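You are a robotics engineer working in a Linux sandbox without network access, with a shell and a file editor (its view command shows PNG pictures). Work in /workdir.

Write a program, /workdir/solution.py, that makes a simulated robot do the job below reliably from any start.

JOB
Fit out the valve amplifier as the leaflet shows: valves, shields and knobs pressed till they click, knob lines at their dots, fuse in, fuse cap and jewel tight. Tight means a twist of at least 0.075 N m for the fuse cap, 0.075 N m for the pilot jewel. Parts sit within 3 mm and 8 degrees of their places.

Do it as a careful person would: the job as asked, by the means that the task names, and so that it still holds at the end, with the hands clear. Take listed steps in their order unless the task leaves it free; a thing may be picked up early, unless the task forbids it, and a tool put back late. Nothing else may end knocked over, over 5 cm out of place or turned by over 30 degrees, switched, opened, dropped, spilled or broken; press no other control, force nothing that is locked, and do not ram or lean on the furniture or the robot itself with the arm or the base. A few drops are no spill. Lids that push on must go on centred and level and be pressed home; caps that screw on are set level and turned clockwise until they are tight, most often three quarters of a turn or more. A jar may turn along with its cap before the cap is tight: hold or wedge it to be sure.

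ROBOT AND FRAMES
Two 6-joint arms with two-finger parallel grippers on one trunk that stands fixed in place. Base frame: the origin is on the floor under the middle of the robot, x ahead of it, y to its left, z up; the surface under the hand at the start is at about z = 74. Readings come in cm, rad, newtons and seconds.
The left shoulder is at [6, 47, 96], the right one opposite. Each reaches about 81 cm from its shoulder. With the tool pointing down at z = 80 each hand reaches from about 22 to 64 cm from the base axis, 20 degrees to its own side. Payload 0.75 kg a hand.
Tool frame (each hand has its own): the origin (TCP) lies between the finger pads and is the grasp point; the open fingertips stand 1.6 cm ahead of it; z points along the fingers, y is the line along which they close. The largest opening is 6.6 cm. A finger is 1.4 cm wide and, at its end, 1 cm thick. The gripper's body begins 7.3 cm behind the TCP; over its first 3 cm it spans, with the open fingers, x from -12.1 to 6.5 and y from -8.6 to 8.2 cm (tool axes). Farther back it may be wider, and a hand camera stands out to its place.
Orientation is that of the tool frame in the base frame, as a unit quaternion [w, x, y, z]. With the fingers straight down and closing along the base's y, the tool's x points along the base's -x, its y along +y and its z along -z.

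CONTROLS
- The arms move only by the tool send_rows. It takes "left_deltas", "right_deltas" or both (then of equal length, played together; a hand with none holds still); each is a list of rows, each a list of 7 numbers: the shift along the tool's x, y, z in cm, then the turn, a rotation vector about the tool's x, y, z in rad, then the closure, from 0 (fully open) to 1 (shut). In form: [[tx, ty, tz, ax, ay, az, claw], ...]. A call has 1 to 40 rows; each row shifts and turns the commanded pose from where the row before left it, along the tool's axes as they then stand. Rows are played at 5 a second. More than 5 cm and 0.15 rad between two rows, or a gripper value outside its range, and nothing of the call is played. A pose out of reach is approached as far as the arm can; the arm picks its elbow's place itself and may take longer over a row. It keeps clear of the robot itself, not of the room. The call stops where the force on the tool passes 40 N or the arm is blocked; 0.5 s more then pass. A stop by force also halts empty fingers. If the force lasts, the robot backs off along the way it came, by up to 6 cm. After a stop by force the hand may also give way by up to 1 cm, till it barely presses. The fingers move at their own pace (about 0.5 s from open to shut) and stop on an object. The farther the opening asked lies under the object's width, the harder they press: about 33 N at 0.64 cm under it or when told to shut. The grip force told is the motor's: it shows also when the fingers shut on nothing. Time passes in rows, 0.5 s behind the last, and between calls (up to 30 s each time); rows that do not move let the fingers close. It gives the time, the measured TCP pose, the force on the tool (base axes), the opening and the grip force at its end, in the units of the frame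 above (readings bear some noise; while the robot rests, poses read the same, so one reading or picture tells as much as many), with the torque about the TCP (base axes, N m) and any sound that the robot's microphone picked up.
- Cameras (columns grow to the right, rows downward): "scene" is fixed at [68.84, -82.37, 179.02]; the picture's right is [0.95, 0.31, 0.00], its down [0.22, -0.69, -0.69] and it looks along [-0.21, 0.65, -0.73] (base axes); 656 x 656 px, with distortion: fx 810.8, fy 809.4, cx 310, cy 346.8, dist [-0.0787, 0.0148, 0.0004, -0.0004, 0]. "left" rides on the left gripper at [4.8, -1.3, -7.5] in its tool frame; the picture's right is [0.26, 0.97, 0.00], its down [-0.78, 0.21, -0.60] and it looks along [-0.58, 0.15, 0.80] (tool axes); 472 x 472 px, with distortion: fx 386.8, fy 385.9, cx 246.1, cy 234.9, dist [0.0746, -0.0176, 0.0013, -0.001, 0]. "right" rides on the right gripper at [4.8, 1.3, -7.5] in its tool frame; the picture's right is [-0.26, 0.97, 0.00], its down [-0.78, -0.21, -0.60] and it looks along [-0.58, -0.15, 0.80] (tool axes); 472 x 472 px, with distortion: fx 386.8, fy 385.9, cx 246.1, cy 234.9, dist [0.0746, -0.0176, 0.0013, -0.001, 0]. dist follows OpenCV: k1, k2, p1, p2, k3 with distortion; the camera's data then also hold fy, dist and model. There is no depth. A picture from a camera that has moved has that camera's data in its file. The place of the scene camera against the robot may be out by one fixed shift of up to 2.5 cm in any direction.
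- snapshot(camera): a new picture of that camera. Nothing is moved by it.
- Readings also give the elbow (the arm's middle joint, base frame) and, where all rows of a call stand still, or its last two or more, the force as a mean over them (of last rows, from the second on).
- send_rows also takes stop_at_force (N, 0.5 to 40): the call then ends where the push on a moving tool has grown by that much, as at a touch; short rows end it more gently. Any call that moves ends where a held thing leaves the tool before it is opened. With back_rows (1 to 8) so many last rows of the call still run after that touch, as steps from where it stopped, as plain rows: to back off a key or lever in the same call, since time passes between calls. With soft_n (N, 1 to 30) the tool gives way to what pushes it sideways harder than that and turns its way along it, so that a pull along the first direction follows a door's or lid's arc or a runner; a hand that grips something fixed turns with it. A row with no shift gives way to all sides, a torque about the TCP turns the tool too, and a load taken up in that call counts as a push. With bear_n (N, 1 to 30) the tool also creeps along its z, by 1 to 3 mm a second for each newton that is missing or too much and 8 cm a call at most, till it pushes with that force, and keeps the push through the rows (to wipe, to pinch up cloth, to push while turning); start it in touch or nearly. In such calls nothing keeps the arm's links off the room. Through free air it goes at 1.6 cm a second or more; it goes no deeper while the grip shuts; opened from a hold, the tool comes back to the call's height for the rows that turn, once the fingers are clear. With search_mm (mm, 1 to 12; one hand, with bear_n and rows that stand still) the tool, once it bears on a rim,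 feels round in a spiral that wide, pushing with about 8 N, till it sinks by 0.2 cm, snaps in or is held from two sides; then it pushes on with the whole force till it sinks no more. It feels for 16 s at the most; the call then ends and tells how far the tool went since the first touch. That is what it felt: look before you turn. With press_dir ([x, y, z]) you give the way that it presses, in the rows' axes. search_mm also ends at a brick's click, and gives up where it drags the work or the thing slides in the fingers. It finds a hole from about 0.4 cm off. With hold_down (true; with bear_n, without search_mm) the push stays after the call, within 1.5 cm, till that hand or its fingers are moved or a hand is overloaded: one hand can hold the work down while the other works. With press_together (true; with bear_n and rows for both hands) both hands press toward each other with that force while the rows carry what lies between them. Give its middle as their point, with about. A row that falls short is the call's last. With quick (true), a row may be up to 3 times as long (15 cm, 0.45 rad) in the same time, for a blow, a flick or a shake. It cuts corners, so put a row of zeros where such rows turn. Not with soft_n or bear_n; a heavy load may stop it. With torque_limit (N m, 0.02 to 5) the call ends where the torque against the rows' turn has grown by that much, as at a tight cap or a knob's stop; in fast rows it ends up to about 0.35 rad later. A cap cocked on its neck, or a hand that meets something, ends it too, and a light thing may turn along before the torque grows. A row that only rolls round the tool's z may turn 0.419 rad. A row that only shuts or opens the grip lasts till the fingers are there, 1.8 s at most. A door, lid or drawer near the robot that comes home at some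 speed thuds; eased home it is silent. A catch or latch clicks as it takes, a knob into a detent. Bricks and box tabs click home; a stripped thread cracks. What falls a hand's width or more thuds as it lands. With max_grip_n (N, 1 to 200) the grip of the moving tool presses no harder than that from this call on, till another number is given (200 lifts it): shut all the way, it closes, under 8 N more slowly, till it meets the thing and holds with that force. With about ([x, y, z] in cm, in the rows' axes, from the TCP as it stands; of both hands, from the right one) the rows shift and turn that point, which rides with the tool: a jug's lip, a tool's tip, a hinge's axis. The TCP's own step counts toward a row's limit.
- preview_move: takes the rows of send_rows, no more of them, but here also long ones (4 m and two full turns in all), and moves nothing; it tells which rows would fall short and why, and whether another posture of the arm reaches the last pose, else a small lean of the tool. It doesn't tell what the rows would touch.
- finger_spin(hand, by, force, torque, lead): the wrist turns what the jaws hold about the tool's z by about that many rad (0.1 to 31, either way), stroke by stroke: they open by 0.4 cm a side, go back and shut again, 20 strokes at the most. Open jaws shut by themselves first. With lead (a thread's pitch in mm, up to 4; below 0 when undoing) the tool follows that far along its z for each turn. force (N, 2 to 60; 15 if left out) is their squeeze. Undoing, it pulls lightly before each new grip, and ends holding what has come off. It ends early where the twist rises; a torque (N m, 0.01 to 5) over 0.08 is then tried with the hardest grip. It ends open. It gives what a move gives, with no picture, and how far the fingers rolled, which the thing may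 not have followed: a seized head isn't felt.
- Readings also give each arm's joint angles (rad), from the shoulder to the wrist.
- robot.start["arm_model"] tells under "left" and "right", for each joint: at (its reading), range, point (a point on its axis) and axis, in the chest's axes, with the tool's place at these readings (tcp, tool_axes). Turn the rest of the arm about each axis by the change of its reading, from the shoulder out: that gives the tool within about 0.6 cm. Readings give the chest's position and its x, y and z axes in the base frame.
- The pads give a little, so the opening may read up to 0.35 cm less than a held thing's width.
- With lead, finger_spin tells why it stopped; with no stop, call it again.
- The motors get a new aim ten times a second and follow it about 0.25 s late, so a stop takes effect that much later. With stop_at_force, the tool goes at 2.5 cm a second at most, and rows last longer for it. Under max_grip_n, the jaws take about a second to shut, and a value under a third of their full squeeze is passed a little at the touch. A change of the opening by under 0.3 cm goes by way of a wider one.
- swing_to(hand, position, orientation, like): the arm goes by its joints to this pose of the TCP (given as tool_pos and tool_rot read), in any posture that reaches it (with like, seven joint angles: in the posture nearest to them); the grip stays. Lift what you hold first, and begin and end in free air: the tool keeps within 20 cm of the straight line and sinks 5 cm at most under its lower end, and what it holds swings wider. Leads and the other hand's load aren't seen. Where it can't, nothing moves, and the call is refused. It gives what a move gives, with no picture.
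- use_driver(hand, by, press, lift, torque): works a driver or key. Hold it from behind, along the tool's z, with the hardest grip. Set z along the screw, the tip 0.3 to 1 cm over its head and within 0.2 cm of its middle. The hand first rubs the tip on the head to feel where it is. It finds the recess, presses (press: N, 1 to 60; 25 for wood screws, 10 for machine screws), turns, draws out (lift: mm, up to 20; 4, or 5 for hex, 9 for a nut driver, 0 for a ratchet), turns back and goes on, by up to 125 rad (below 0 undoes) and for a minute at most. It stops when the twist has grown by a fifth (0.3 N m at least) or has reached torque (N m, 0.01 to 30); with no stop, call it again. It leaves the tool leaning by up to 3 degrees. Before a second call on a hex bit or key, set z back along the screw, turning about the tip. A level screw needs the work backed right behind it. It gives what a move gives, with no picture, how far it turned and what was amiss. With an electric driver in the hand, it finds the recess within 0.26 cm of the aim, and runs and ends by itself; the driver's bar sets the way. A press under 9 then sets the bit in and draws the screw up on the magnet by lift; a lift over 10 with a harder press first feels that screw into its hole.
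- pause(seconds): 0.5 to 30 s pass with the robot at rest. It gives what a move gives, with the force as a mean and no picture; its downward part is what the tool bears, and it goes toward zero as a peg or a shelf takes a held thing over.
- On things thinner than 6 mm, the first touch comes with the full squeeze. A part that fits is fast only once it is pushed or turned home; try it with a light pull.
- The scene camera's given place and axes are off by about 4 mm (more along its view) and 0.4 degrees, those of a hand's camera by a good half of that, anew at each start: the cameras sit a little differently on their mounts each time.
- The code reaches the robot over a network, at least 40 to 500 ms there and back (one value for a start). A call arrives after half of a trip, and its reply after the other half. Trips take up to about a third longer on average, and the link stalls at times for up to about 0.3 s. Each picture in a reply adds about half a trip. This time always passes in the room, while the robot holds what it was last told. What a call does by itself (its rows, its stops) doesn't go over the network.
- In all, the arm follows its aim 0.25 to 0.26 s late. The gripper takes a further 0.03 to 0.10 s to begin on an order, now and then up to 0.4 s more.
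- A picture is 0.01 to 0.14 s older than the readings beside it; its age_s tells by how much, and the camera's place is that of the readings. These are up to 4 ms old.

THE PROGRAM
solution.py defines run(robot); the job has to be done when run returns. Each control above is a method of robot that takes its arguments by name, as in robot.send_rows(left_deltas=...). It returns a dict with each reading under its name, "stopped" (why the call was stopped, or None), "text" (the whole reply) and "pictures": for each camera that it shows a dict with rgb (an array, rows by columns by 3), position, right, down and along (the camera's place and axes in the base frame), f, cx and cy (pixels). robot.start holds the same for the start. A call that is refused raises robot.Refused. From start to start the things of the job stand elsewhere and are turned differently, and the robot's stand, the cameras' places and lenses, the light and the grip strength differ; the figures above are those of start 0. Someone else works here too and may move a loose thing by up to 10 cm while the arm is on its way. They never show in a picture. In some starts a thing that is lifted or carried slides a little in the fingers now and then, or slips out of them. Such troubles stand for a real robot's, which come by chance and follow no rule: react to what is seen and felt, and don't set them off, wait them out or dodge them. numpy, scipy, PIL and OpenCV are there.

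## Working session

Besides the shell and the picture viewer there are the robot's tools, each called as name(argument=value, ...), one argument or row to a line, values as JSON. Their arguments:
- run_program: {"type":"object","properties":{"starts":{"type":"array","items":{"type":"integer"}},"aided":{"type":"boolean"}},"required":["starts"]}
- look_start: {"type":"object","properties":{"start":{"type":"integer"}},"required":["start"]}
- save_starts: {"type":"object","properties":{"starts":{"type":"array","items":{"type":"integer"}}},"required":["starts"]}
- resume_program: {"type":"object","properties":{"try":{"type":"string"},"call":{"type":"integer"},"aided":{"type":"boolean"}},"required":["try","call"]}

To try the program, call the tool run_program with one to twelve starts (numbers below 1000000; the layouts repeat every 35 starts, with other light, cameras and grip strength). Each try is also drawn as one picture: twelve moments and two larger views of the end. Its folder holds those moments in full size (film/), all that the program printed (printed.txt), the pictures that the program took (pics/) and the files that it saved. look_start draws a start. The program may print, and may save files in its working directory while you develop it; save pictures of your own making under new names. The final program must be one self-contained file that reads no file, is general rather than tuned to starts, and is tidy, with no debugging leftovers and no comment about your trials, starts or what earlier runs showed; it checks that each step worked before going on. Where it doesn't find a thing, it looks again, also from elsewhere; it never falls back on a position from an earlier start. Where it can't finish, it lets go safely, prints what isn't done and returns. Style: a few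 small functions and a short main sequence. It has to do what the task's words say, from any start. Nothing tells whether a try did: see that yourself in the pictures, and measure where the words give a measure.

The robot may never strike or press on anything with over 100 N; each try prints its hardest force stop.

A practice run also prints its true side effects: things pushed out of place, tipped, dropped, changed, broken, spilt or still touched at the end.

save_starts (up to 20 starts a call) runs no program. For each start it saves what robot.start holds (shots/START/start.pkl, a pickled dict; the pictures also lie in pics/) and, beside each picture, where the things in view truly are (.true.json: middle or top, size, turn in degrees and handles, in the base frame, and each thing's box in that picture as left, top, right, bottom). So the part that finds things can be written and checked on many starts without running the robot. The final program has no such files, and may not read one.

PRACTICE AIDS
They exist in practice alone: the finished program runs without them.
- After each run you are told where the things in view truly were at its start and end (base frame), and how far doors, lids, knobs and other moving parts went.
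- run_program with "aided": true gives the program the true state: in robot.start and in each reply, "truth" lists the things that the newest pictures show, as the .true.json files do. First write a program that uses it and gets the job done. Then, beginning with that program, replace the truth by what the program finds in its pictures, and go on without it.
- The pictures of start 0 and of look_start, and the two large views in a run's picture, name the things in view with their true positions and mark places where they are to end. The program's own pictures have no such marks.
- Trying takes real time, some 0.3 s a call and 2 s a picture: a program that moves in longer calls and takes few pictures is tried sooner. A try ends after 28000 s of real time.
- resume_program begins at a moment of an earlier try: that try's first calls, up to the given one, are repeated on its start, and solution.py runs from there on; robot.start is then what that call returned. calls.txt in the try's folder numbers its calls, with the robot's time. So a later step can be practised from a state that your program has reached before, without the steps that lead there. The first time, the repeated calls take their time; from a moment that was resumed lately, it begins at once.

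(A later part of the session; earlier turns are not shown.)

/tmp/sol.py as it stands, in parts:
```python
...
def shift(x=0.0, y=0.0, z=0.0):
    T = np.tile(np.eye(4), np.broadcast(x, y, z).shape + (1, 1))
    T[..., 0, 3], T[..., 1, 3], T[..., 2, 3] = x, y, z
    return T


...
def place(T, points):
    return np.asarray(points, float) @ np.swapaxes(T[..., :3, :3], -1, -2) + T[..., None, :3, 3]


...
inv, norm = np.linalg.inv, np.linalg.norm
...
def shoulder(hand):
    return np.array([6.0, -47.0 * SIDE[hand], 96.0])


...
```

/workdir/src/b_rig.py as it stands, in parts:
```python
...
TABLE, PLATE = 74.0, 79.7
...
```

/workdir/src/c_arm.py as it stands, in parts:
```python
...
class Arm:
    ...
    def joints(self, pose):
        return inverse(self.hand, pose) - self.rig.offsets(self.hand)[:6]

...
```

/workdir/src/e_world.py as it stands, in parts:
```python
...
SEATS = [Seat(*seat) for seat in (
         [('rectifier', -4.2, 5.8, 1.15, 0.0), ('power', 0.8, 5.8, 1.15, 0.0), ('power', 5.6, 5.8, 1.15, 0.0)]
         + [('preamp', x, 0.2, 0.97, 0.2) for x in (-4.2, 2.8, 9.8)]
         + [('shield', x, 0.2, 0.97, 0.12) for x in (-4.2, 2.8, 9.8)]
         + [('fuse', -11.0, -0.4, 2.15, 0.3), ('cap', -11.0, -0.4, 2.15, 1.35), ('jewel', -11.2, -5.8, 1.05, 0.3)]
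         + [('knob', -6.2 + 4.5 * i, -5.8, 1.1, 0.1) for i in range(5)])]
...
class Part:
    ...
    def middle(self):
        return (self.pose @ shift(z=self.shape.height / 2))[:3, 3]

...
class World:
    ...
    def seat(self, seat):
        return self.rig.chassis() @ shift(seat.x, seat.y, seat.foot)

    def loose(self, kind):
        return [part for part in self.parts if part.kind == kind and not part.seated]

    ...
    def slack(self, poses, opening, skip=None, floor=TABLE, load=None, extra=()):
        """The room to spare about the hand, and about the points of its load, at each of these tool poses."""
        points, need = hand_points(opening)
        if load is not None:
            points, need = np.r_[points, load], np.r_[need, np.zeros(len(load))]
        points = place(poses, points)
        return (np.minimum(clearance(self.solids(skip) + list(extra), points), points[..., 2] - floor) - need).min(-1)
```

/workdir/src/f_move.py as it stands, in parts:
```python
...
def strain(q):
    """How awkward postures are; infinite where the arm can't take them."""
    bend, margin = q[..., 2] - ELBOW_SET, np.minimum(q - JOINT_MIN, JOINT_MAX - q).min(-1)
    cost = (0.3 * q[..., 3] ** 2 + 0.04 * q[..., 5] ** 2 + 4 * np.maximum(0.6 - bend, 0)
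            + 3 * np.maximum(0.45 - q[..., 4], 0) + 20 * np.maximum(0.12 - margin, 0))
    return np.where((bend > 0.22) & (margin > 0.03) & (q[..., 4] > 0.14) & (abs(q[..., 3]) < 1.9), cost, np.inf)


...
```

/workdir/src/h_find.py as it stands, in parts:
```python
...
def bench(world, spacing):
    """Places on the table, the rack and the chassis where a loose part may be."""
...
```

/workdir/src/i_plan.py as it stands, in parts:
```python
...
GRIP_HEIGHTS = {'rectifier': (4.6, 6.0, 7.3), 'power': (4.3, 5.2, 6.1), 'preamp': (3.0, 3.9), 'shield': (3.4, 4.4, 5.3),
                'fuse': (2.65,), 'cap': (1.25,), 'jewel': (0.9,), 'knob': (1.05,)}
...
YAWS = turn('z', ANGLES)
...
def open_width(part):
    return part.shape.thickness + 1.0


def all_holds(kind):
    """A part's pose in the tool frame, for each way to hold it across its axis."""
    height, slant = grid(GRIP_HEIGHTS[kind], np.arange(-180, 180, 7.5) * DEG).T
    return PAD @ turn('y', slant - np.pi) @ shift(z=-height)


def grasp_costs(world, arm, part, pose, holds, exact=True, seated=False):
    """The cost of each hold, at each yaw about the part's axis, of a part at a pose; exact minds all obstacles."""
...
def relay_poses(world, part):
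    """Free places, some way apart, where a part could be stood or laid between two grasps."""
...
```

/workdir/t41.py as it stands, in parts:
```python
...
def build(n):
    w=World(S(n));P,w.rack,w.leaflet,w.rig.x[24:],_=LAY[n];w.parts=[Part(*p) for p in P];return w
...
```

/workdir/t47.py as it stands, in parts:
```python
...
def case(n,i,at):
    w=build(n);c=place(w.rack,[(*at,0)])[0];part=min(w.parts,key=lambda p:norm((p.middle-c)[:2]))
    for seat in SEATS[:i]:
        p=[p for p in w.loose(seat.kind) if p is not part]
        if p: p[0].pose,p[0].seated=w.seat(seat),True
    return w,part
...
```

View /workdir/v/z.png

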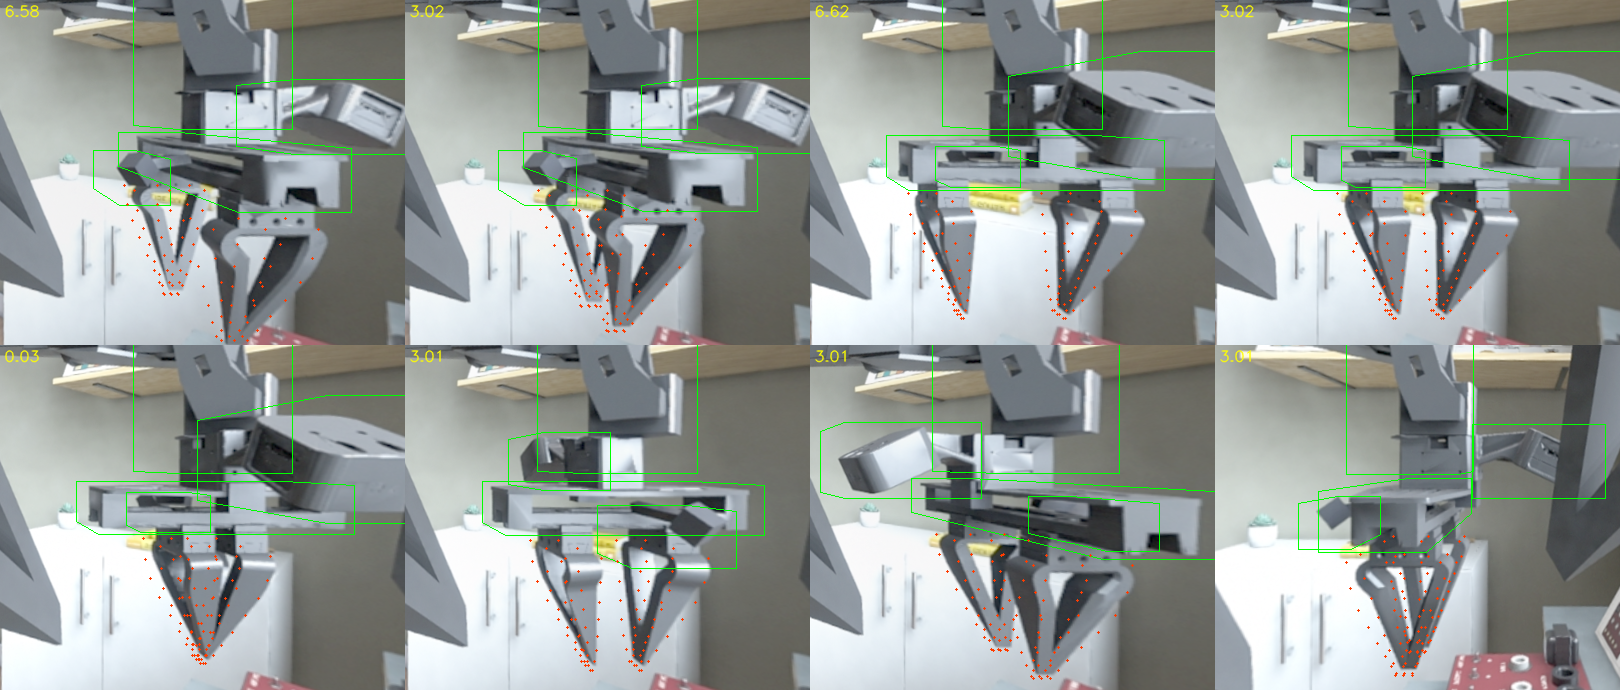

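```bash
cd /workdir && export OMP_NUM_THREADS=1 && grep -h -c "HEARD.*pop" runs/03[012]*/log.txt | tr '\n' ' '; grep -h -B8 -A3 "snappop$" runs/032_start2/log.txt | tail -14 | cut -c1-200; sed -n '1825,1842p' runs/032_start2/calls.txt | tr '\n' ' '; grep -h "pop" runs/03[01]*/log.txt runs/02[4-9]*/log.txt | cut -c1-100 | head -20
cat > t49.py <<'E'
from t47 import *
for n,i,at in ((29,2,(-9,18)),(24,2,(8,18)),(8,2,(8,26))):
    w,part=case(n,i,at);H=all_holds(part.kind);seat=w.seat(SEATS[i])
    def show(pose,seated=False):
        o=[]
        for h,a in w.arms.items():
            c=grasp_costs(w,a,part,pose,H,True,seated).min(-1).reshape(-1,48).min(0);s=(-180+7.5*np.flatnonzero(c<np.inf));o.append(h[0]+(' %d..%d'%(s.min(),s.max()) if len(s) else ' -'))
        return ' '.join(o)
    print(n,'start',show(part.pose),'seat',show(seat,True))
    for p in relay_poses(w,part)[:10]:
        if p[2,2]>.5: print('   ',place(inv(w.rack),p[None,:3,3])[0].round(),show(p))
E
python t49.py
```

```text
3 0 0 0 0 0 2 0 0 [1820 97s] pic 90 right [ 53. -20.  96.] [ 0.5  0.6  1.2 -0.1  1.2  2. ] 9 [-0.1 -0.3 -0.3  0.1 -0.1 -0. ]
[1820 97s] dot 41 1.59 9 true 42
[1824 97s] pic 91 right [ 50. -33.  94.] [ 0.4  0.6  1.3  0.   1.2 -0.6] 4 [-0.2 -0.1 -0.4  0.1 -0.3 -0.2]
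[1829 97s] HEARD pop
[1831 97s]   f 0.0 [ 0.3  0.2 -0. ] F [-8. -3.  4.] snappop
[1832 97s]   f 3.0 [ 0.4  0.3 -0.2] F [-2. -2.  8.] snappop
[1833 97s]   f 6.0 [ 0.5  0.3 -0.3] F [-7. -4. 10.] snappop
[1834 97s]   f 9.0 [ 0.6  0.3 -0.4] F [-5. -3. 12.] snappop
[1835 97s]   f 12.0 [ 0.5  0.3 -0.5] F [-4. -2. 16.] snappop
[1836 97s]   f 15.0 [ 0.4  0.5 -0.7] F [10.  2. 20.] snappop
[1838 97s] twists 40:0/4/-2 snappop
[1843 98s] pic 92 right [ 49. -37.  96.] [ 0.2  0.6  1.3  0.2  1.3 -0.7] 9 [-0.5 -0.3  0.8  0.1 -0.5 -0.1]
[1843 98s] dot 1 1.00 9 true 1
[1843 98s] CHECKPOINT s13
1825 2606.3 s send_rows 1826 2608.1 s send_rows 1827 2609.4 s send_rows 1828 2610.6 s send_rows 1829 2611.8 s send_rows 1830 2614.8 s send_rows 1831 2615.9 s send_rows 1832 2616.9 s send_rows 1833 2617.9 s send_rows 1834 2618.9 s send_rows 1835 2619.9 s send_rows 1836 2620.9 s send_rows 1837 2621.9 s send_rows 1838 2623.1 s send_rows 1839 2624.2 s send_rows 1840 2626.2 s send_rows 1841 2627.3 s send_rows 1842 2628.9 s send_rows [48 3s] HEARD pop
[70 3s] HEARD pop
[119 5s] HEARD pop
29 start l -45..52 r - seat l - r -52..75
24 start l -52..60 r - seat l - r -
    [ 14. -17.  -2.] l 60..67 r -52..82
    [ 20. -17.  -2.] l - r -52..82
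    [-19.  -4.  -2.] l -52..82 r -52..67
    [-16.   1.  -2.] l -52..82 r -52..67
    [-23.  -1.  -2.] l -52..82 r -52..67
    [-13. -13.  -2.] l -52..82 r -52..67
8 start l - r - seat l - r -52..75
    [-17.  -4.  -2.] l -52..82 r -52..60
    [-22.  -1.  -2.] l -52..82 r -52..67
    [-15.   2.  -2.] l -52..75 r -52..52
    [-20.   5.  -2.] l -52..75 r -45..67
    [ -3. -19.  -2.] l -52..60 r -52..82
    [13.  8. -2.] l - r -
    [ 17. -19.  -2.] l - r -52..82
    [-12.   6.  -2.] l -52..67 r -45..60
```

```bash
cd /workdir && grep -h "HEARD" runs/*/log.txt | sed 's/.*HEARD//' | sort | uniq -c; grep -l "HEARD pop" runs/*/log.txt; grep -B7 -A9 "HEARD pop" runs/030_start1/log.txt | cut -c1-170 | head -70; grep -B3 -A9 "HEARD pop" runs/032_start2/log.txt | head -16 | cut -c1-170; cat e16.py e14.py | head -60
```

```text
      5  pop
    101  snap
runs/030_start1/log.txt
runs/032_start2/log.txt
[27 2s]   f 6.0 [ 0.5  0.5 -0.6] F [ 3.  1. 11.] snap
[28 2s] peck 0 height -0.05 snap
[28 2s] -119.99999999999999 119.99999999999999
[29 2s] pic 2 right [ 44. -23.  89.] [0.5 0.6 1.5 0.  1.  0.1] 4 [-0.6  0.7  0.6  0.1 -0.3 -0.2]
[29 2s] -78.0
[38 2s] pic 3 right [ 50. -18.  89.] [ 0.5  0.6  1.4 -0.   1.1  2.2] 2 [-1.5  0.3  0.2 -0.2 -0.5 -0.7]
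[38 2s] 14:13/-0.01 29:10/0.00 44:9/0.06 59:9/0.07 74:12/0.05 89:10/0.05 104:17/0.12 119:9/0.10 [-0.1 -1.2 -0.7] 2.01 167.0
[48 3s] HEARD pop
[57 3s] HEARD snap
[58 3s] pic 4 right [ 50. -18.  89.] [ 0.5  0.6  1.4 -0.   1.1  2.2] 2 [-0.9  0.3  0.4 -0.2 -0.3 -0.6]
[58 3s] 133:13/0.14 148:15/0.08 162:13/0.03 177:10/0.04 192:6/0.01 207:12/0.14 222:9/-0.02 236:14/0.00 251:13/-0.04 266:12/0.03 281:12/-0.02 296:8/0.00 311:5/0.07 326:9/0
[70 3s] HEARD pop
[75 3s] HEARD snap
[79 3s] pic 5 right [ 50. -18.  89.] [ 0.5  0.7  1.4 -0.   1.1  2.2] 2 [-0.8  0.1  0.4 -0.1 -0.3 -0.6]
[79 3s] 370:12/0.12 385:11/0.09 399:15/0.03 414:14/0.11 428:22/0.07 442:12/0.11 457:13/0.00 472:12/0.02 486:17/-0.05 501:9/0.01 516:13/0.03 530:14/0.06 545:18/0.05 559:16
[86 3s] pic 6 right [ 52. -26.  93.] [ 0.5  0.6  1.4  0.1  1.2 -2.1] 3 [-0.3  0.4 -0.1 -0.4 -0.3  0.2]
[86 3s] 72.0
[86 3s] ===== knob
[86 4s] route knob 3.6 [('r', 0, 1.05, array([ 54., -29.,  80.]), 1)] 2
[90 4s] pic 7 right [ 30. -13.  89.] [ 0.9  0.6  1.6  0.   1.  -0.1] 0 []
[90 4s] sight knob score 0.36 moved [-0.01  0.09 -0.08] err (array([ 0.8,  1.7, -0.8]), 'tilt 0/0')
--
[113 5s]   f 3.0 [-0.2 -0.2  2.2] F [2. 1. 5.] 
[114 5s] HEARD snap
[114 5s]   f 3.0 [-0.4  0.1  0.6] F [2. 1. 8.] snap
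[115 5s] peck 0 height 0.06 snap
[115 5s] -119.99999999999999 119.99999999999999
[116 5s] pic 9 right [ 50. -30.  89.] [ 0.3  0.7  1.4  0.   1.  -0.1] 3 [-0.4 -0.3 -0.6  0.1 -0.1  0.1]
[116 5s] -78.0
[119 5s] HEARD pop
[125 5s] pic 10 right [ 57. -33.  89.] [ 0.3  0.7  1.2  0.1  1.2 -2.2] 4 [ 0.5  0.9  0.  -0.4 -0.1  0.4]
[125 5s] 15:0/0.02 30:6/-0.03 45:9/-0.04 60:-2/-0.01 76:4/-0.06 91:1/-0.13 106:-3/-0.12 120:6/-0.10 [-0.8  1.9  1.1] 2.0 38.0
[130 5s] HEARD snap
[145 6s] pic 11 right [ 57. -33.  89.] [ 0.3  0.7  1.2  0.1  1.2 -2.2] 5 [ 0.7  0.3  0.1 -0.2 -0.1  0.6]
[145 6s] 135:11/-0.09 151:0/-0.08 166:-1/-0.07 181:7/-0.03 196:8/0.02 211:-1/-0.07 226:6/-0.02 241:6/0.01 257:5/-0.04 271:4/-0.02 286:1/-0.05 301:-1/-0.01 316:-2/-0.15 33
[165 6s] pic 12 right [ 57. -33.  89.] [ 0.3  0.7  1.3  0.1  1.2 -2.2] 5 [ 0.3  0.2  0.1 -0.3 -0.2  0.5]
[165 6s] 374:9/-0.13 390:6/0.01 405:5/0.00 420:1/-0.02 435:3/-0.03 451:5/0.00 466:0/0.04 481:8/-0.04 496:2/-0.10 511:-2/-0.05 525:1/-0.04 540:0/-0.14 555:0/-0.11 570:2/-0
[172 6s] pic 13 right [ 56. -24.  94.] [ 0.4  0.7  1.2 -0.1  1.3  2.1] 4 [ 0.1  0.2  0.  -0.1 -0.  -0. ]
[172 6s] 115.0
[1766 94s] pic 84 right [ 42. -31.  96.] [ 0.4  0.4  1.6  0.1  1.1 -0.2] 8 [-0.  -0.2  0.2  0.1  0.   0.1]
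[1766 94s] dot -13 1.19 8 true -9
[1769 94s] pic 85 right [ 46. -27.  94.] [ 0.4  0.6  1.4  0.   1.2 -0. ] 5 [-0.1  0.3  0.2 -0.3 -0.1  0.1]
[1773 94s] HEARD pop
[1774 94s] HEARD snap
[1775 94s] twists 12:-3/-1/-6 snappopsnap
[1780 94s] pic 86 right [ 50. -17.  96.] [ 0.5  0.7  1.1 -0.   1.4  1.7] 12 [-0.2 -0.2  0.3  0.1 -0.5 -0.1]
[1780 95s] dot 0 1.38 12 true 4
[1780 95s] CHECKPOINT s12
[1780 95s] ===== 13 knob
[1782 96s] route 3.4 r0/1.1
[1785 96s] pic 87 right [ 30. -21.  88.] [0.8 0.4 1.9 0.  0.8 0. ] 0 []
[1785 96s] sight 0.38 [1. 0. 1.] e2,1,1 t0/0
--
[1820 97s] pic 90 right [ 53. -20.  96.] [ 0.5  0.6  1.2 -0.1  1.2  2. ] 9 [-0.1 -0.3 -0.3  0.1 -0.1 -0. ]
[1820 97s] dot 41 1.59 9 true 42
def run(robot):
    world=resumed(robot,'024_start1','s');robot=world.robot
    try:
        for i,way in ((12,-1),(14,1)):
            seat=SEATS[i];LOG('=====',seat.kind)
            part=min((p for p in world.parts if p.kind==seat.kind and not p.seated and not p.lying),key=lambda p:norm(p.middle-[36,-6,76]))
            arm,hold,stop=plan(world,part,seat);pick(world,arm,part,hold)
            insert(world,arm,seat);S=world.seat(seat);g=Grip(world,arm,seat);LOG(g.low/DEG,g.high/DEG);total=0;hard=0
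            arm.look();LOG(now('knob',S[:3,3])['yaw'])
            while total<400 and hard<2:
                out=[];end=g.low if way<0 else g.high
                while (end-g.yaw)*way>.1 and hard<2:
                    y=g.yaw;g.swing(np.clip(g.yaw+way*15*DEG,g.low,g.high),0);total+=abs(y-g.yaw)/DEG;r=arm.reply;lag=arm.aim-arm.q
                    out.append('%d:%d/%.2f'%(total,lag[5]*1e3,r['right_wrist_torque'][2]));hard+=abs(lag[5])>.025
                arm.look();LOG(' '.join(out),((arm.pose@arm.hold-S)[:3,3]*10).round(1),r['right_opening'],now('knob',S[:3,3])['yaw'])
                if hard<2: g.again(-end)
            arm.send([arm.q]);part.pose,part.seated=S,True;let_go(arm,part);arm.look();LOG(now('knob',S[:3,3])['yaw'])
    except Exception: trace()
    finally: dump()
def run(robot):
    robot=W(robot);W.world=world=World(robot)
    try:
        views=find_chassis(world);ch=truth('chassis')[0];LOG('chassis',world.rig.x[24:26],world.rig.x[26]/DEG,ch['centre'],ch['yaw'])
        f=truth('glass fuse');f=f[0]['centre'] if f else [46.7,4]
        world.rack=shift(f[0],f[1],RACK_TOP)@turn('z',-45*DEG)@shift(0,2.4)
        for k in range(3):
          for x,y in ((12,17),(-3,20),(-13,10),(0,3),(-12,-8),(3,-14)):
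            X=(world.rack@shift(x,y,1))[:3,3];seen=[v for v in views if v.shows(X+np.array([[3,3,0],[-3,3,0],[3,-3,0],[-3,-3,0]])).all() and norm(v.pose[:3,3]-X)<40]
            if len(seen)<k+2 or k==0: views+=filter(None,[look_at(world,X,28,seen)])
            else: LOG('skip',x,y,len(seen))
    finally: dump()
```

```bash
cd /workdir && export OMP_NUM_THREADS=1 && cat > t49.py <<'E'
from t47 import *
w,part=case(29,2,(-9,18));sp=bench(w,1.5);print(len(sp),(sp[:,2]<PLATE).sum(),((sp[:,2]<PLATE)&(norm(sp-shoulder('right'),axis=1)<76)).sum(),len(relay_poses(w,part)),w.rack[:3,3])
R=inv(w.rack);print([(p.kind[:3],place(R,p.middle[None])[0].round()[:2].tolist()) for p in w.parts if not p.seated])
for n,i in ((24,2),(24,16),(26,2),(9,2),(31,2),(11,2)):
    w=build(n);seat=SEATS[i];part=w.loose(seat.kind)[0]
    for s in SEATS[:i]:
        p=[p for p in w.loose(s.kind) if p is not part]
        if p: p[0].pose,p[0].seated=w.seat(s),True
    H=all_holds(part.kind);T=w.seat(seat)@YAWS@inv(H)[:,None];a=w.arms['right'];ok=(strain(a.joints(T))<np.inf)&(T[...,2,2]<-.08);ok3=ok&(strain(a.joints(shift(z=3)@T))<np.inf)
    print(n,i,ok.sum(),ok3.sum())
    for op in (open_width(part),open_width(part)-.5):
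        s=w.slack(T[ok3],op,part);o=np.argsort(-s)[:4];hi,yi=np.nonzero(ok3);print('  ',op,[(round(float(s[k]),1),GRIP_HEIGHTS[part.kind][hi[k]//48],-180+7.5*(hi[k]%48).item(),(yi[k]*15).item()) for k in o])
E
python t49.py
```

```text
1092 909 266 0 [47.47 12.44 75.6 ]
[('cap', [-6.0, -2.0]), ('fus', [-0.0, -2.0]), ('kno', [-14.0, -8.0]), ('kno', [-11.0, -10.0]), ('kno', [-3.0, -18.0]), ('kno', [-0.0, -7.0]), ('kno', [6.0, -17.0]), ('shi', [6.0, 8.0]), ('shi', [-0.0, 8.0]), ('pre', [6.0, 3.0]), ('shi', [-5.0, 8.0]), ('jew', [6.0, -7.0]), ('pre', [-0.0, 3.0]), ('pow', [-9.0, 18.0]), ('pre', [-16.0, 4.0])]
24 2 11 11
   3.96 [(-0.4, 6.1, 67.5, 75), (-0.5, 5.2, 67.5, 75), (-0.9, 6.1, 67.5, 60), (-0.9, 6.1, -60.0, 240)]
   3.46 [(-0.2, 6.1, 67.5, 75), (-0.2, 5.2, 67.5, 75), (-0.7, 6.1, -60.0, 240), (-0.9, 6.1, 67.5, 60)]
24 16 44 43
   3.0 [(0.3, 1.05, -60.0, 270), (0.3, 1.05, 67.5, 90), (0.3, 1.05, -52.5, 270), (0.2, 1.05, -45.0, 270)]
   2.5 [(0.3, 1.05, -60.0, 255), (0.3, 1.05, -60.0, 270), (0.3, 1.05, 67.5, 90), (0.3, 1.05, -52.5, 255)]
26 2 75 74
   3.96 [(0.6, 6.1, 67.5, 105), (0.5, 6.1, 60.0, 105), (0.5, 6.1, -52.5, 285), (0.4, 6.1, 75.0, 105)]
   3.46 [(0.7, 6.1, 60.0, 105), (0.7, 6.1, 67.5, 105), (0.7, 6.1, -52.5, 285), (0.4, 6.1, 75.0, 105)]
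9 2 28 28
   3.96 [(0.1, 6.1, 60.0, 90), (0.1, 6.1, 67.5, 90), (-0.1, 5.2, 60.0, 90), (-0.2, 5.2, 67.5, 90)]
   3.46 [(0.3, 6.1, 67.5, 90), (0.1, 6.1, 60.0, 90), (-0.0, 5.2, 60.0, 90), (-0.1, 5.2, 67.5, 90)]
31 2 44 44
   3.96 [(0.2, 6.1, 52.5, 90), (0.1, 6.1, 60.0, 90), (0.1, 6.1, -52.5, 270), (0.1, 6.1, 67.5, 90)]
   3.46 [(0.3, 6.1, 67.5, 90), (0.2, 6.1, 52.5, 90), (0.1, 6.1, 60.0, 90), (0.1, 6.1, -52.5, 270)]
11 2 28 28
   3.96 [(0.2, 6.1, 75.0, 90), (0.1, 6.1, 67.5, 90), (-0.2, 5.2, 67.5, 90), (-0.3, 6.1, -60.0, 270)]
   3.46 [(0.4, 6.1, 75.0, 90), (0.3, 6.1, 67.5, 90), (-0.1, 5.2, 67.5, 90), (-0.2, 5.2, 60.0, 75)]
```

```bash
cd /workdir && wc -l src/* && cat src/a_geom.py src/b_rig.py src/c_arm.py
```

```text
  131 src/a_geom.py
  228 src/b_rig.py
  105 src/c_arm.py
   77 src/d_shape.py
  101 src/e_world.py
  108 src/f_move.py
   63 src/g_see.py
  221 src/h_find.py
   97 src/i_plan.py
  108 src/j_hand.py
  137 src/k_seat.py
   58 src/m_main.py
 1434 total
"""Fit out the valve amplifier. Lengths are in cm, angles in rad, poses are 4 x 4 matrices."""
from collections import Counter, namedtuple
from copy import copy
from functools import cached_property

import cv2
import numpy as np
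from scipy.ndimage import gaussian_filter1d, map_coordinates, maximum_filter, maximum_filter1d
from scipy.sparse.csgraph import dijkstra
from scipy.spatial.transform import Rotation

DEG = np.pi / 180
UP = np.array([0.0, 0.0, 1.0])


# ---------------------------------------------------------------- geometry

def shift(x=0.0, y=0.0, z=0.0):
    T = np.tile(np.eye(4), np.broadcast(x, y, z).shape + (1, 1))
    T[..., 0, 3], T[..., 1, 3], T[..., 2, 3] = x, y, z
    return T


def turn(axis, angle):
    i, j = {'x': (1, 2), 'y': (2, 0), 'z': (0, 1)}[axis]
    T = np.tile(np.eye(4), np.shape(angle) + (1, 1))
    T[..., i, i] = T[..., j, j] = np.cos(angle)
    T[..., j, i], T[..., i, j] = np.sin(angle), -np.sin(angle)
    return T


def step(v):
    """The pose that shifts by v[:3] and turns by the rotation vector v[3:]."""
    T = shift(*v[:3])
    T[:3, :3] = cv2.Rodrigues(np.array(v[3:], float))[0]
    return T


def gap(A, B):
    """The step, in A's axes, that leads from A to B."""
    D = inv(A) @ B
    return np.r_[D[:3, 3], Rotation.from_matrix(D[:3, :3]).as_rotvec()]


def place(T, points):
    return np.asarray(points, float) @ np.swapaxes(T[..., :3, :3], -1, -2) + T[..., None, :3, 3]


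def grid(*axes):
    return np.stack(np.meshgrid(*axes, indexing='ij'), -1).reshape(-1, len(axes))


def unit(v):
    return v / norm(v)


def wrap(angle):
    return (angle + np.pi) % (2 * np.pi) - np.pi


inv, norm = np.linalg.inv, np.linalg.norm


# ---------------------------------------------------------------- kinematics

SIDE = {'left': -1, 'right': 1}
UPPER_ARM, FOREARM, HAND, ELBOW_SET = 30.587, 30.0, 19.975, 0.196
JOINT_MIN = np.array([-3.05, -1.815, 0.035, -3.05, -1.83, -3.05])
JOINT_MAX = np.array([3.05, 1.222, 3.107, 3.05, 2.2, 3.05])


def shoulder(hand):
    return np.array([6.0, -47.0 * SIDE[hand], 96.0])


def forward(hand, q):
    s, q = SIDE[hand], np.moveaxis(q, -1, 0)
    return (shift(*shoulder(hand)) @ turn('z', s * q[0]) @ turn('y', q[1] + ELBOW_SET) @ shift(z=UPPER_ARM)
            @ turn('y', q[2] - ELBOW_SET) @ shift(z=FOREARM) @ turn('z', s * q[3]) @ turn('y', q[4])
            @ turn('z', s * q[5]) @ shift(z=HAND))


def inverse(hand, T):
    """Joint angles for tool poses; an arm that falls short comes out stretched straight."""
    s, wrist = SIDE[hand], T[..., :3, 3] - HAND * T[..., :3, 2] - shoulder(hand)
    far, waist = norm(wrist, axis=-1), np.arctan2(wrist[..., 1], wrist[..., 0])
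    bend = np.arccos(np.clip((far ** 2 - UPPER_ARM ** 2 - FOREARM ** 2) / (2 * UPPER_ARM * FOREARM), -1, 1))
    lean = np.arccos(wrist[..., 2] / far) - np.arctan2(FOREARM * np.sin(bend), UPPER_ARM + FOREARM * np.cos(bend))
    M = turn('y', -lean - bend) @ turn('z', -waist) @ T
    return np.stack([s * waist, lean - ELBOW_SET, bend + ELBOW_SET, s * np.arctan2(M[..., 1, 2], M[..., 0, 2]),
                     np.arccos(np.clip(M[..., 2, 2], -1, 1)), s * np.arctan2(M[..., 2, 1], -M[..., 2, 0])], -1)


def read_pose(reply, hand):
    T = shift(*reply[hand + '_tool_pos'])
    T[:3, :3] = Rotation.from_quat(np.roll(reply[hand + '_tool_rot'], -1)).as_matrix()
    return T


def camera_pose(picture):
    T = shift(*picture['position'])
    T[:3, :3] = Rotation.from_matrix(np.c_[picture['right'], picture['down'], picture['along']]).as_matrix()
    return T


# ---------------------------------------------------------------- the gripper's body

PAD = shift(0.37, 0, 1.0)
FINGER = np.array([[-7.5, -2.5, 3.0, 0.6, 2.7], [-5.0, -2.4, 2.9, 0.6, 2.7], [-3.0, -1.7, 2.3, 0.35, 2.4],
                   [0.0, -0.8, 1.4, 0.0, 0.9], [1.68, -0.1, 0.93, 0.0, 0.15]])  # z, x from, x to, y from, y to
BLOCKS = [([-2.5, -7.7, -10.3], [2.8, 7.7, -7.3]), ([3.4, -2.6, -9.2], [6.5, 2.6, -6.4]),
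          ([-12.1, -2.6, -14.0], [-4.0, 2.6, -9.5]), ([-3.3, -3.3, -23.0], [3.3, 3.3, -11.0])]
BODY = np.concatenate([grid(*(np.linspace(a, b, 2 + int((b - a) / 2.2)) for a, b in zip(*block))) for block in BLOCKS])


def finger_section(z):
    return [np.interp(z, FINGER[:, 0], FINGER[:, i]) for i in range(1, 5)]


def hand_points(opening):
    """Points that outline the gripper, and the room that each of them needs."""
    z, across, out, side = grid([1.68, 1.0, 0.2, -0.8, -2, -3.2, -4.5, -6], [0, 0.5, 1], [0, 1], [-1, 1]).T
    x0, x1, y0, y1 = finger_section(z)
    points = np.r_[np.c_[x0 + across * (x1 - x0), side * (opening / 2 + y0 + out * (y1 - y0)), z], BODY]
    return points, np.interp(points[:, 2], [-8, -3, 1.68], [0.9, 0.35, 0.1])


def in_fingers(points, opening, margin):
    x, y, z = np.moveaxis(points, -1, 0)
    (x0, x1, y0, y1), y = finger_section(z), abs(y) - opening / 2
    return (z < 1.68 + margin) & (x > x0 - margin) & (x < x1 + margin) & (y > y0 - margin / 3) & (y < y1 + margin)


# ---------------------------------------------------------------- cameras and calibration

TABLE, PLATE = 74.0, 79.7
LABELS = [('PILOT', -11.21, -7.89, 2.36), ('GAIN', -6.21, -7.89, 1.98), ('BASS', -1.69, -7.89, 2.21),
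          ('MIDDLE', 2.81, -7.89, 3.18), ('TREBLE', 7.29, -7.89, 3.36), ('VOLUME', 11.77, -7.89, 3.46),
          ('FUSE', -11.0, -2.19, 2.11), ('PRE 1', -4.21, -2.09, 2.38), ('PRE 2', 2.84, -2.09, 2.33),
          ('PRE 3', 9.86, -2.09, 2.33), ('RECT', -4.2, 3.13, 2.19), ('POWER', 0.78, 3.13, 3.01),
          ('POWER', 5.58, 3.13, 3.01)] + [('.', -6.2 + 4.5 * i, -3.95, 0.54) for i in range(5)]


class View:
    """A picture, freed of its lens distortion, together with the best known pose of its camera."""
    WAYS = 12

    def __init__(self, picture, pose):
        self.pose, self.size = pose, len(picture['rgb'])
        self.lens = np.array([[picture['f'], 0, picture['cx']], [0, picture['fy'], picture['cy']], [0, 0, 1]])
        u, v = cv2.initUndistortRectifyMap(self.lens, np.array(picture['dist'], float), None, self.lens,
                                           (self.size, self.size), cv2.CV_32FC1)
        self.rgb = cv2.remap(picture['rgb'], u, v, cv2.INTER_CUBIC, borderMode=cv2.BORDER_REPLICATE)
        self.valid = np.pad(((np.minimum(u, v) > 2) & (np.maximum(u, v) < self.size - 3))[1:-1, 1:-1], 1)

    def moved(self, pose):
        twin = copy(self)
        twin.pose = pose
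        return twin

    def pixels(self, points, pose=None):
        pose = self.pose if pose is None else pose
        h = (points - pose[:3, 3]) @ pose[:3, :3] @ self.lens.T
        return h[..., :2] / np.maximum(h[..., 2:], 0.1)

    def sample(self, image, points, *layer):
        u, v = np.moveaxis(np.clip(self.pixels(points), 0, self.size - 1).astype(int), -1, 0)
        return image[(*layer, v, u)]

    def flat(self, image, frame, half_x, half_y, scale):
        """The image as it lies on the xy plane of a frame, with scale pixels to the cm."""
        nx, ny = round(half_x * scale), round(half_y * scale)
        warp = self.lens @ (inv(self.pose) @ frame)[:3, [0, 1, 3]] @ [[1, 0, -nx], [0, 1, -ny], [0, 0, scale]]
        return cv2.warpPerspective(image, warp, (2 * nx + 1, 2 * ny + 1), flags=cv2.WARP_INVERSE_MAP | 1)

    def shows(self, points):
        """Which points lie in the picture and are not behind the camera's own fingers."""
        local, eye = place(self.eye @ inv(self.pose), points), self.eye[:3, 3]
        far = norm(local - eye, axis=1)[:, None]
        probes = eye + (local - eye) / far * np.minimum(np.linspace(2, 12, 26)[:, None, None], far - 0.1)
        return self.sample(self.valid, points) & ~in_fingers(probes, self.opening, 0.0).any(0)

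    @cached_property
    def free(self):
        """The pixels that show the room rather than the fingers."""
        cover = np.zeros((self.size, self.size), np.uint8)
        for side in (-1, 1):
            corners = [(x, side * (self.opening / 2 + y), z) for z, *xy in FINGER[1:] for x in xy[:2] for y in xy[2:]]
            cv2.fillConvexPoly(cover, cv2.convexHull(np.int32(self.pixels(np.array(corners), self.eye))), 1)
        return self.valid & (maximum_filter(cover, 11) == 0)

    @cached_property
    def edges(self):
        """For each direction, how far a pixel stands out as a sharp edge (0 to 255)."""
        image, (x, y) = np.sqrt(self.rgb.astype(np.float32) + 20), np.meshgrid(*[np.arange(-5, 6)] * 2)
        maps = []
        for angle in np.arange(self.WAYS) * np.pi / self.WAYS:
            across, along = x * np.cos(angle) + y * np.sin(angle), y * np.cos(angle) - x * np.sin(angle)
            kernel = across * np.exp(-across ** 2 / 1.5 - along ** 2 / 10)
            slope = cv2.filter2D(image, -1, kernel / (kernel * across).sum())
            slope = np.sqrt(cv2.transform(slope * slope, np.ones((1, 3))))
            maps.append(np.clip(slope / (cv2.GaussianBlur(slope, (0, 0), 3.0) + 0.04) - 0.9, 0, 1.7) * 150)
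        return np.array(maps, np.uint8)

    @cached_property
    def coarse(self):
        """The edges, widened, and less what any direction would find there."""
        wide = maximum_filter(self.edges, (1, 5, 5))
        return np.int8((wide - 0.8 * wide.mean(0)) / 2) * self.free

    @cached_property
    def busy(self):
        return maximum_filter(cv2.blur(self.edges.max(0), (5, 5)), 25) > 60

    def across(self, points, ways):
        """Pixels of edge points, the edges' normals in the picture and the numbers of their directions."""
        uv = self.pixels(points)
        normal = (self.pixels(points + 0.02 * ways) - uv)[:, ::-1] * [1, -1]
        normal /= norm(normal, axis=1)[:, None] + 1e-12
        return uv, normal, np.rint(np.arctan2(normal[:, 1], normal[:, 0]) / np.pi * self.WAYS).astype(int) % self.WAYS


def lettering(text, width, scale):
    """A label of the chassis as a flat picture."""
    ink = np.zeros((120, 600), np.uint8)
    if text == '.':
        cv2.circle(ink, (60, 60), 50, 255, -1)
    cv2.putText(ink, text, (20, 80), cv2.FONT_HERSHEY_SIMPLEX, 2.0, 255, 8)
    x, y, w, h = cv2.boundingRect(ink)
    ink = cv2.resize(ink[y:y + h, x:x + w][::-1], (round(width * 100), 54 if text == '.' else 60))
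    ink = cv2.GaussianBlur(np.pad(ink, 60).astype(np.float32), (0, 0), 50 / scale + 2)
    size = [2 * round(half * scale) + 1 for half in (width / 2 + 0.2, 0.5)]
    warp = np.c_[np.eye(2) * 100 / scale, (np.array(ink.shape[::-1]) - 1) / 2 - (np.array(size) - 1) * 50 / scale]
    return cv2.warpAffine(ink, warp, size, flags=cv2.WARP_INVERSE_MAP | cv2.INTER_LINEAR)


def best_match(image, pattern):
    """Score and offset from the middle, in pixels, of the best match of a pattern."""
    grain = np.random.default_rng(0).normal(0, 0.004, image.shape).astype(np.float32)
    score = np.pad(cv2.matchTemplate(image + grain, pattern, cv2.TM_CCOEFF_NORMED), 1, constant_values=-1)
    j, i = np.unravel_index(score.argmax(), score.shape)
    fine = [(a - c) / (2 * (a - 2 * b + c) - 1e-9) for a, b, c in (score[j, i - 1:i + 2], score[j - 1:j + 2, i])]
    return score[j, i], np.array([i, j]) + fine - (np.array(score.shape[::-1]) - 1) / 2


def find_board(view, image, pattern, height, scale, around):
    """Score and pose (x, y, yaw) of a flat pattern anywhere within 36 cm of a point."""
    found = []
    for yaw in np.arange(-180, 180, 3) * DEG:
        frame = shift(*around[:2], height) @ turn('z', yaw)
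        score, offset = best_match(view.flat(image, frame, 36, 36, scale), pattern)
        found.append((score, np.r_[place(frame, [np.r_[offset / scale, 0]])[0, :2], yaw]))
    return max(found, key=lambda f: f[0])


def redness(rgb):
    red, green, _ = cv2.split(np.float32(rgb))
    return np.clip((red - green) / (red + green + 12), 0.05, 0.3) - 0.1


def plate_pattern(scale):
    x, y = np.meshgrid(np.arange(-15.5, 15.51, 1 / scale), np.arange(-10.5, 10.51, 1 / scale))
    red = ((abs(x) < 14) & (abs(y) < 9) & ~((y > 2.5) & (abs(x) > 7.8))).astype(np.float32)
    for _, lx, ly, width in LABELS:
        red[(abs(x - lx) < width / 2) & (abs(y - ly) < 0.35)] = 0.2
    for sx, sy in [(0.8, 5.8), (5.6, 5.8), (-4.2, 0.2), (2.8, 0.2), (9.8, 0.2), (-11, -0.4)]:
        red[np.hypot(x - sx, y - sy) < 1.7] = 0
    return cv2.GaussianBlur(red, (0, 0), 1)


def find_labels(view, chassis, reach):
    """Places on the chassis and pixels of the labels seen within reach of where they are expected."""
    red, green, _ = cv2.split(np.float32(view.rgb))
    white, scale, found = np.minimum((green + 6) / (red + 12), 1), 10 if reach > 0.6 else 25, []
    for text, x, y, width in LABELS:
        frame = chassis @ shift(x, y)
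        ends = view.pixels(place(frame, [[-width / 2, 0, 0], [width / 2, 0, 0]]))
        if ends.min() < 10 or ends.max() > view.size - 11 or (text == '.' and reach > 0.6):
            continue
        patch = view.flat(white, frame, width / 2 + 0.2 + reach, 0.5 + reach, scale)
        score, offset = best_match(patch, lettering(text, width, scale))
        if score > (0.85 if text == '.' else 0.62) and abs(offset).max() < reach * scale - 1:
            found.append([x, y, 0, *view.pixels(place(frame, [np.r_[offset / scale, 0]]))[0], score])
    return np.array(found).reshape(-1, 6)


def solve(residual, x, spread, rounds=6):
    """Robust Gauss-Newton fit about a prior x with covariance spread: result, covariance, residuals."""
    prior, stiff, x = x, inv(spread), x.copy()
    for k in range(rounds):
        r = residual(x)
        J = np.array([residual(x + d) - r for d in np.eye(len(x)) * 1e-4]).T / 1e-4
        weight = 1 / (1 + (r / max(2.0, 2 * np.median(abs(r)))) ** 2)
        H = J.T * weight @ J + stiff
        x -= np.linalg.solve(H, J.T @ (weight * r) + stiff @ (x - prior))
    return x, inv(H), residual(x)


class Rig:
    """Kalman estimate of each arm's joint offsets and camera mount, and of the chassis pose."""
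    ARM = np.r_[0.02, 0.03, 0.03, 0.04, 0.06, 0.04, [0.2] * 3, [0.006] * 3]
    CREEP = np.r_[0.01, 0.01, 0.0005]
    SHOT = np.r_[[0.03] * 3, [0.0015] * 3]

    def __init__(self, start):
        self.mount = {h: inv(read_pose(start, h)) @ camera_pose(start['pictures'][h]) for h in SIDE}
        self.x, self.spread = np.zeros(27), np.diag(np.r_[self.ARM, self.ARM, 3, 3, 0.2] ** 2)

    def offsets(self, hand, x=None):
        return (self.x if x is None else x)[12 * (hand == 'right'):][:12]

    def chassis(self, x=None):
        x = self.x if x is None else x
        return shift(*x[24:26], PLATE) @ turn('z', x[26])

    def tool(self, hand, q, x=None):
        return forward(hand, q + self.offsets(hand, x)[:6])

    def eye(self, hand, x=None):
        """The camera's pose in the tool frame."""
        return self.mount[hand] @ step(self.offsets(hand, x)[6:])

    def view(self, hand, picture, opening):
        q = inverse(hand, camera_pose(picture) @ inv(self.mount[hand]))
        view = View(picture, self.tool(hand, q) @ self.eye(hand))
        view.hand, view.q, view.eye, view.opening, view.labels = hand, q, self.eye(hand), opening, 0
        return view

    def match(self, view, pose, reaches):
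        """Fit the estimate to the labels found from a guess of the view's pose; the first result counts them."""
        n, chassis = len(self.x), self.chassis()
        spread = np.diag(np.r_[np.zeros(24), self.CREEP, self.SHOT] ** 2)
        spread[:n, :n] += self.spread

        def camera(x):
            return self.tool(view.hand, view.q, x) @ self.eye(view.hand, x) @ step(x[n:])

        for reach in reaches:
            found = find_labels(view.moved(pose), chassis, reach)
            if len(found) < (4 if reach > 0.6 else 2):
                return 0, None, None, None
            x, after, misses = solve(lambda x: (view.pixels(place(self.chassis(x), found[:, :3]), camera(x))
                                                - found[:, 3:5]).ravel() / 0.3, np.r_[self.x, np.zeros(6)], spread)
            pose, chassis = camera(x), self.chassis(x)
        good = int((norm(misses.reshape(-1, 2), axis=1) < 4).sum())
        view.shot=x[n:]/self.SHOT  #DBG
        return good * (good >= 0.6 * len(found)), x[:n], after[:n, :n], pose

    def learn(self, view, wide=False):
        """Refine the estimate and the view's pose by the labels in it; wide searches for labels that are far off."""
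        best = 0, None, None, None
        for pan in sorted(grid(*[np.arange(-10, 11, 5) * DEG] * 2), key=norm)[:25 if wide else 1]:
            found = self.match(view, view.pose @ step([0, 0, 0, *pan, 0]), (1.8, 0.8, 0.4) if wide else (0.4,))
            best = max(best, found, key=lambda f: f[0])
            if best[0] >= 11:
                break
        if best[0] >= (8 if wide else 2):
            view.labels, self.x, self.spread, view.pose = best
        return view.labels


# ---------------------------------------------------------------- arms

class Arm:
    """One arm, steered by its joints, with the lag that friction causes in each of them made up for."""
    LAG = np.array([[-4, -32, -12, -7, -11, -6], [4, 8, 8, 7, 3, 6]]) / 1000  # falling and rising joint angle
    LAG_PLAY = np.array([5, 22, 14, 6, 9, 5]) / 1000
    STIFFNESS = np.array([43, 265, 227, 10, 37, 10.4])  # N m a rad
    SUPPLE = STIFFNESS < 100

    def __init__(self, robot, rig, hand):
        self.robot, self.rig, self.hand = robot, rig, hand
        self.claw, self.lag, self.heard, self.part, self.hold = 0.0, self.LAG.copy(), '', None, None
        self.note(robot.start)
        self.aim = self.q

    def note(self, reply):
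        self.reply, self.q = reply, inverse(self.hand, read_pose(reply, self.hand))
        self.opening = reply[self.hand + '_opening']
        self.heard += str(reply.get('heard', ''))

    @property
    def pose(self):
        return self.rig.tool(self.hand, self.q)

    @property
    def holding(self):
        return self.part is not None and -0.4 < self.opening - self.part.shape.thickness < 0.3

    @property
    def clicked(self):
        """Whether a part was heard to snap in, and not to pop out again since."""
        return self.heard.rfind('snap') > self.heard.rfind('pop')

    def joints(self, pose):
        return inverse(self.hand, pose) - self.rig.offsets(self.hand)[:6]

    def send(self, aims, rest=1, **options):
        """Play joint aims, one a row where they lie close enough; False if the robot stopped short."""
        poses = forward(self.hand, np.array([self.aim] + [q for a, b in zip([self.aim, *aims], aims)
                                                          for q in self.rows(a, b, 4.2)]))
        rows = [[*map(float, gap(a, b)), self.claw] for a, b in zip(poses, poses[1:])]
        rows += [[0.0] * 6 + [self.claw]] * rest
        for i in range(0, len(rows), 40):
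            self.note(self.robot.send_rows(**{self.hand + '_deltas': rows[i:i + 40]}, **options))
            if self.reply['stopped']:
                self.aim = self.q
                return False
        self.aim = aims[-1] if len(aims) else self.aim
        return True

    def rows(self, start, goal, pace):
        poses = forward(self.hand, np.linspace(start, goal, 5))
        size = np.array([gap(a, b) for a, b in zip(poses, poses[1:])]) * 4
        count = 1 + int(max(norm(size[:, :3], axis=1).max() / pace, norm(size[:, 3:], axis=1).max() / 0.13))
        return list(np.linspace(start, goal, count + 1)[1:])

    def follow(self, path, pace=3.0, learn=True, **options):
        """Go through joint postures at pace cm a row; the slack of a joint that reverses is taken up first."""
        aims, at, aim = [], self.q, self.aim
        for q in path:
            moving, way = abs(q - at) > 6e-4, (q > at).astype(int)
            lag = np.where(moving, self.lag[way, range(6)], aim - at)
            if abs(at + lag - aim).max() > 0.012:
                aims.append(aim + 0.85 * (at + lag - aim))
            aims += self.rows(aims[-1] if aims else aim, q + lag, pace)
            at, aim = q, q + lag
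        before, done = self.q, self.send(aims, **options)
        if done and learn:
            for j in np.flatnonzero(moving & ((self.q - before) * (2 * way - 1) > 0.002)):
                usual, play = self.LAG[way[j], j], self.LAG_PLAY[j]
                self.lag[way[j], j] += 0.6 * (np.clip(self.aim[j] - self.q[j], usual - play, usual + play)
                                              - self.lag[way[j], j])
        return done

    def line(self, pose, pace=1.2, **options):
        """Move the tool straight to a pose."""
        start, way = self.pose, gap(self.pose, pose)
        count = 1 + int(norm(way[:3]) / 1.5 + norm(way[3:]) / 0.15)
        return self.follow([self.joints(start @ step(way * (i + 1) / count)) for i in range(count)], pace, **options)

    def settle(self, pose, tolerance=0.1, tries=4, **options):
        for _ in range(tries):
            if not self.line(pose, **options):
                return False
            if norm(gap(self.pose @ PAD, pose @ PAD)[:3]) < tolerance:
                break
        return True

    def grip(self, width=0.0, **options):
        self.claw = float(np.clip(1 - width / 6.6, 0, 1))
        self.send([], 2, **options)

    def push(self, q, force):
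        """What to add to a joint aim so that the fingertips push down with a force."""
        heights = (forward(self.hand, q + np.r_[np.zeros((1, 6)), np.eye(6) * 1e-5]) @ PAD)[:, 2, 3]
        return (heights[0] - heights[1:]) / 1e-3 * force / self.STIFFNESS

    def look(self, wide=False):
        picture = self.robot.snapshot(camera=self.hand)['pictures'][self.hand]
        view = self.rig.view(self.hand, picture, self.opening)
        self.rig.learn(view, wide)
        note_picture(self, picture, view)  #DBG
        return view
```

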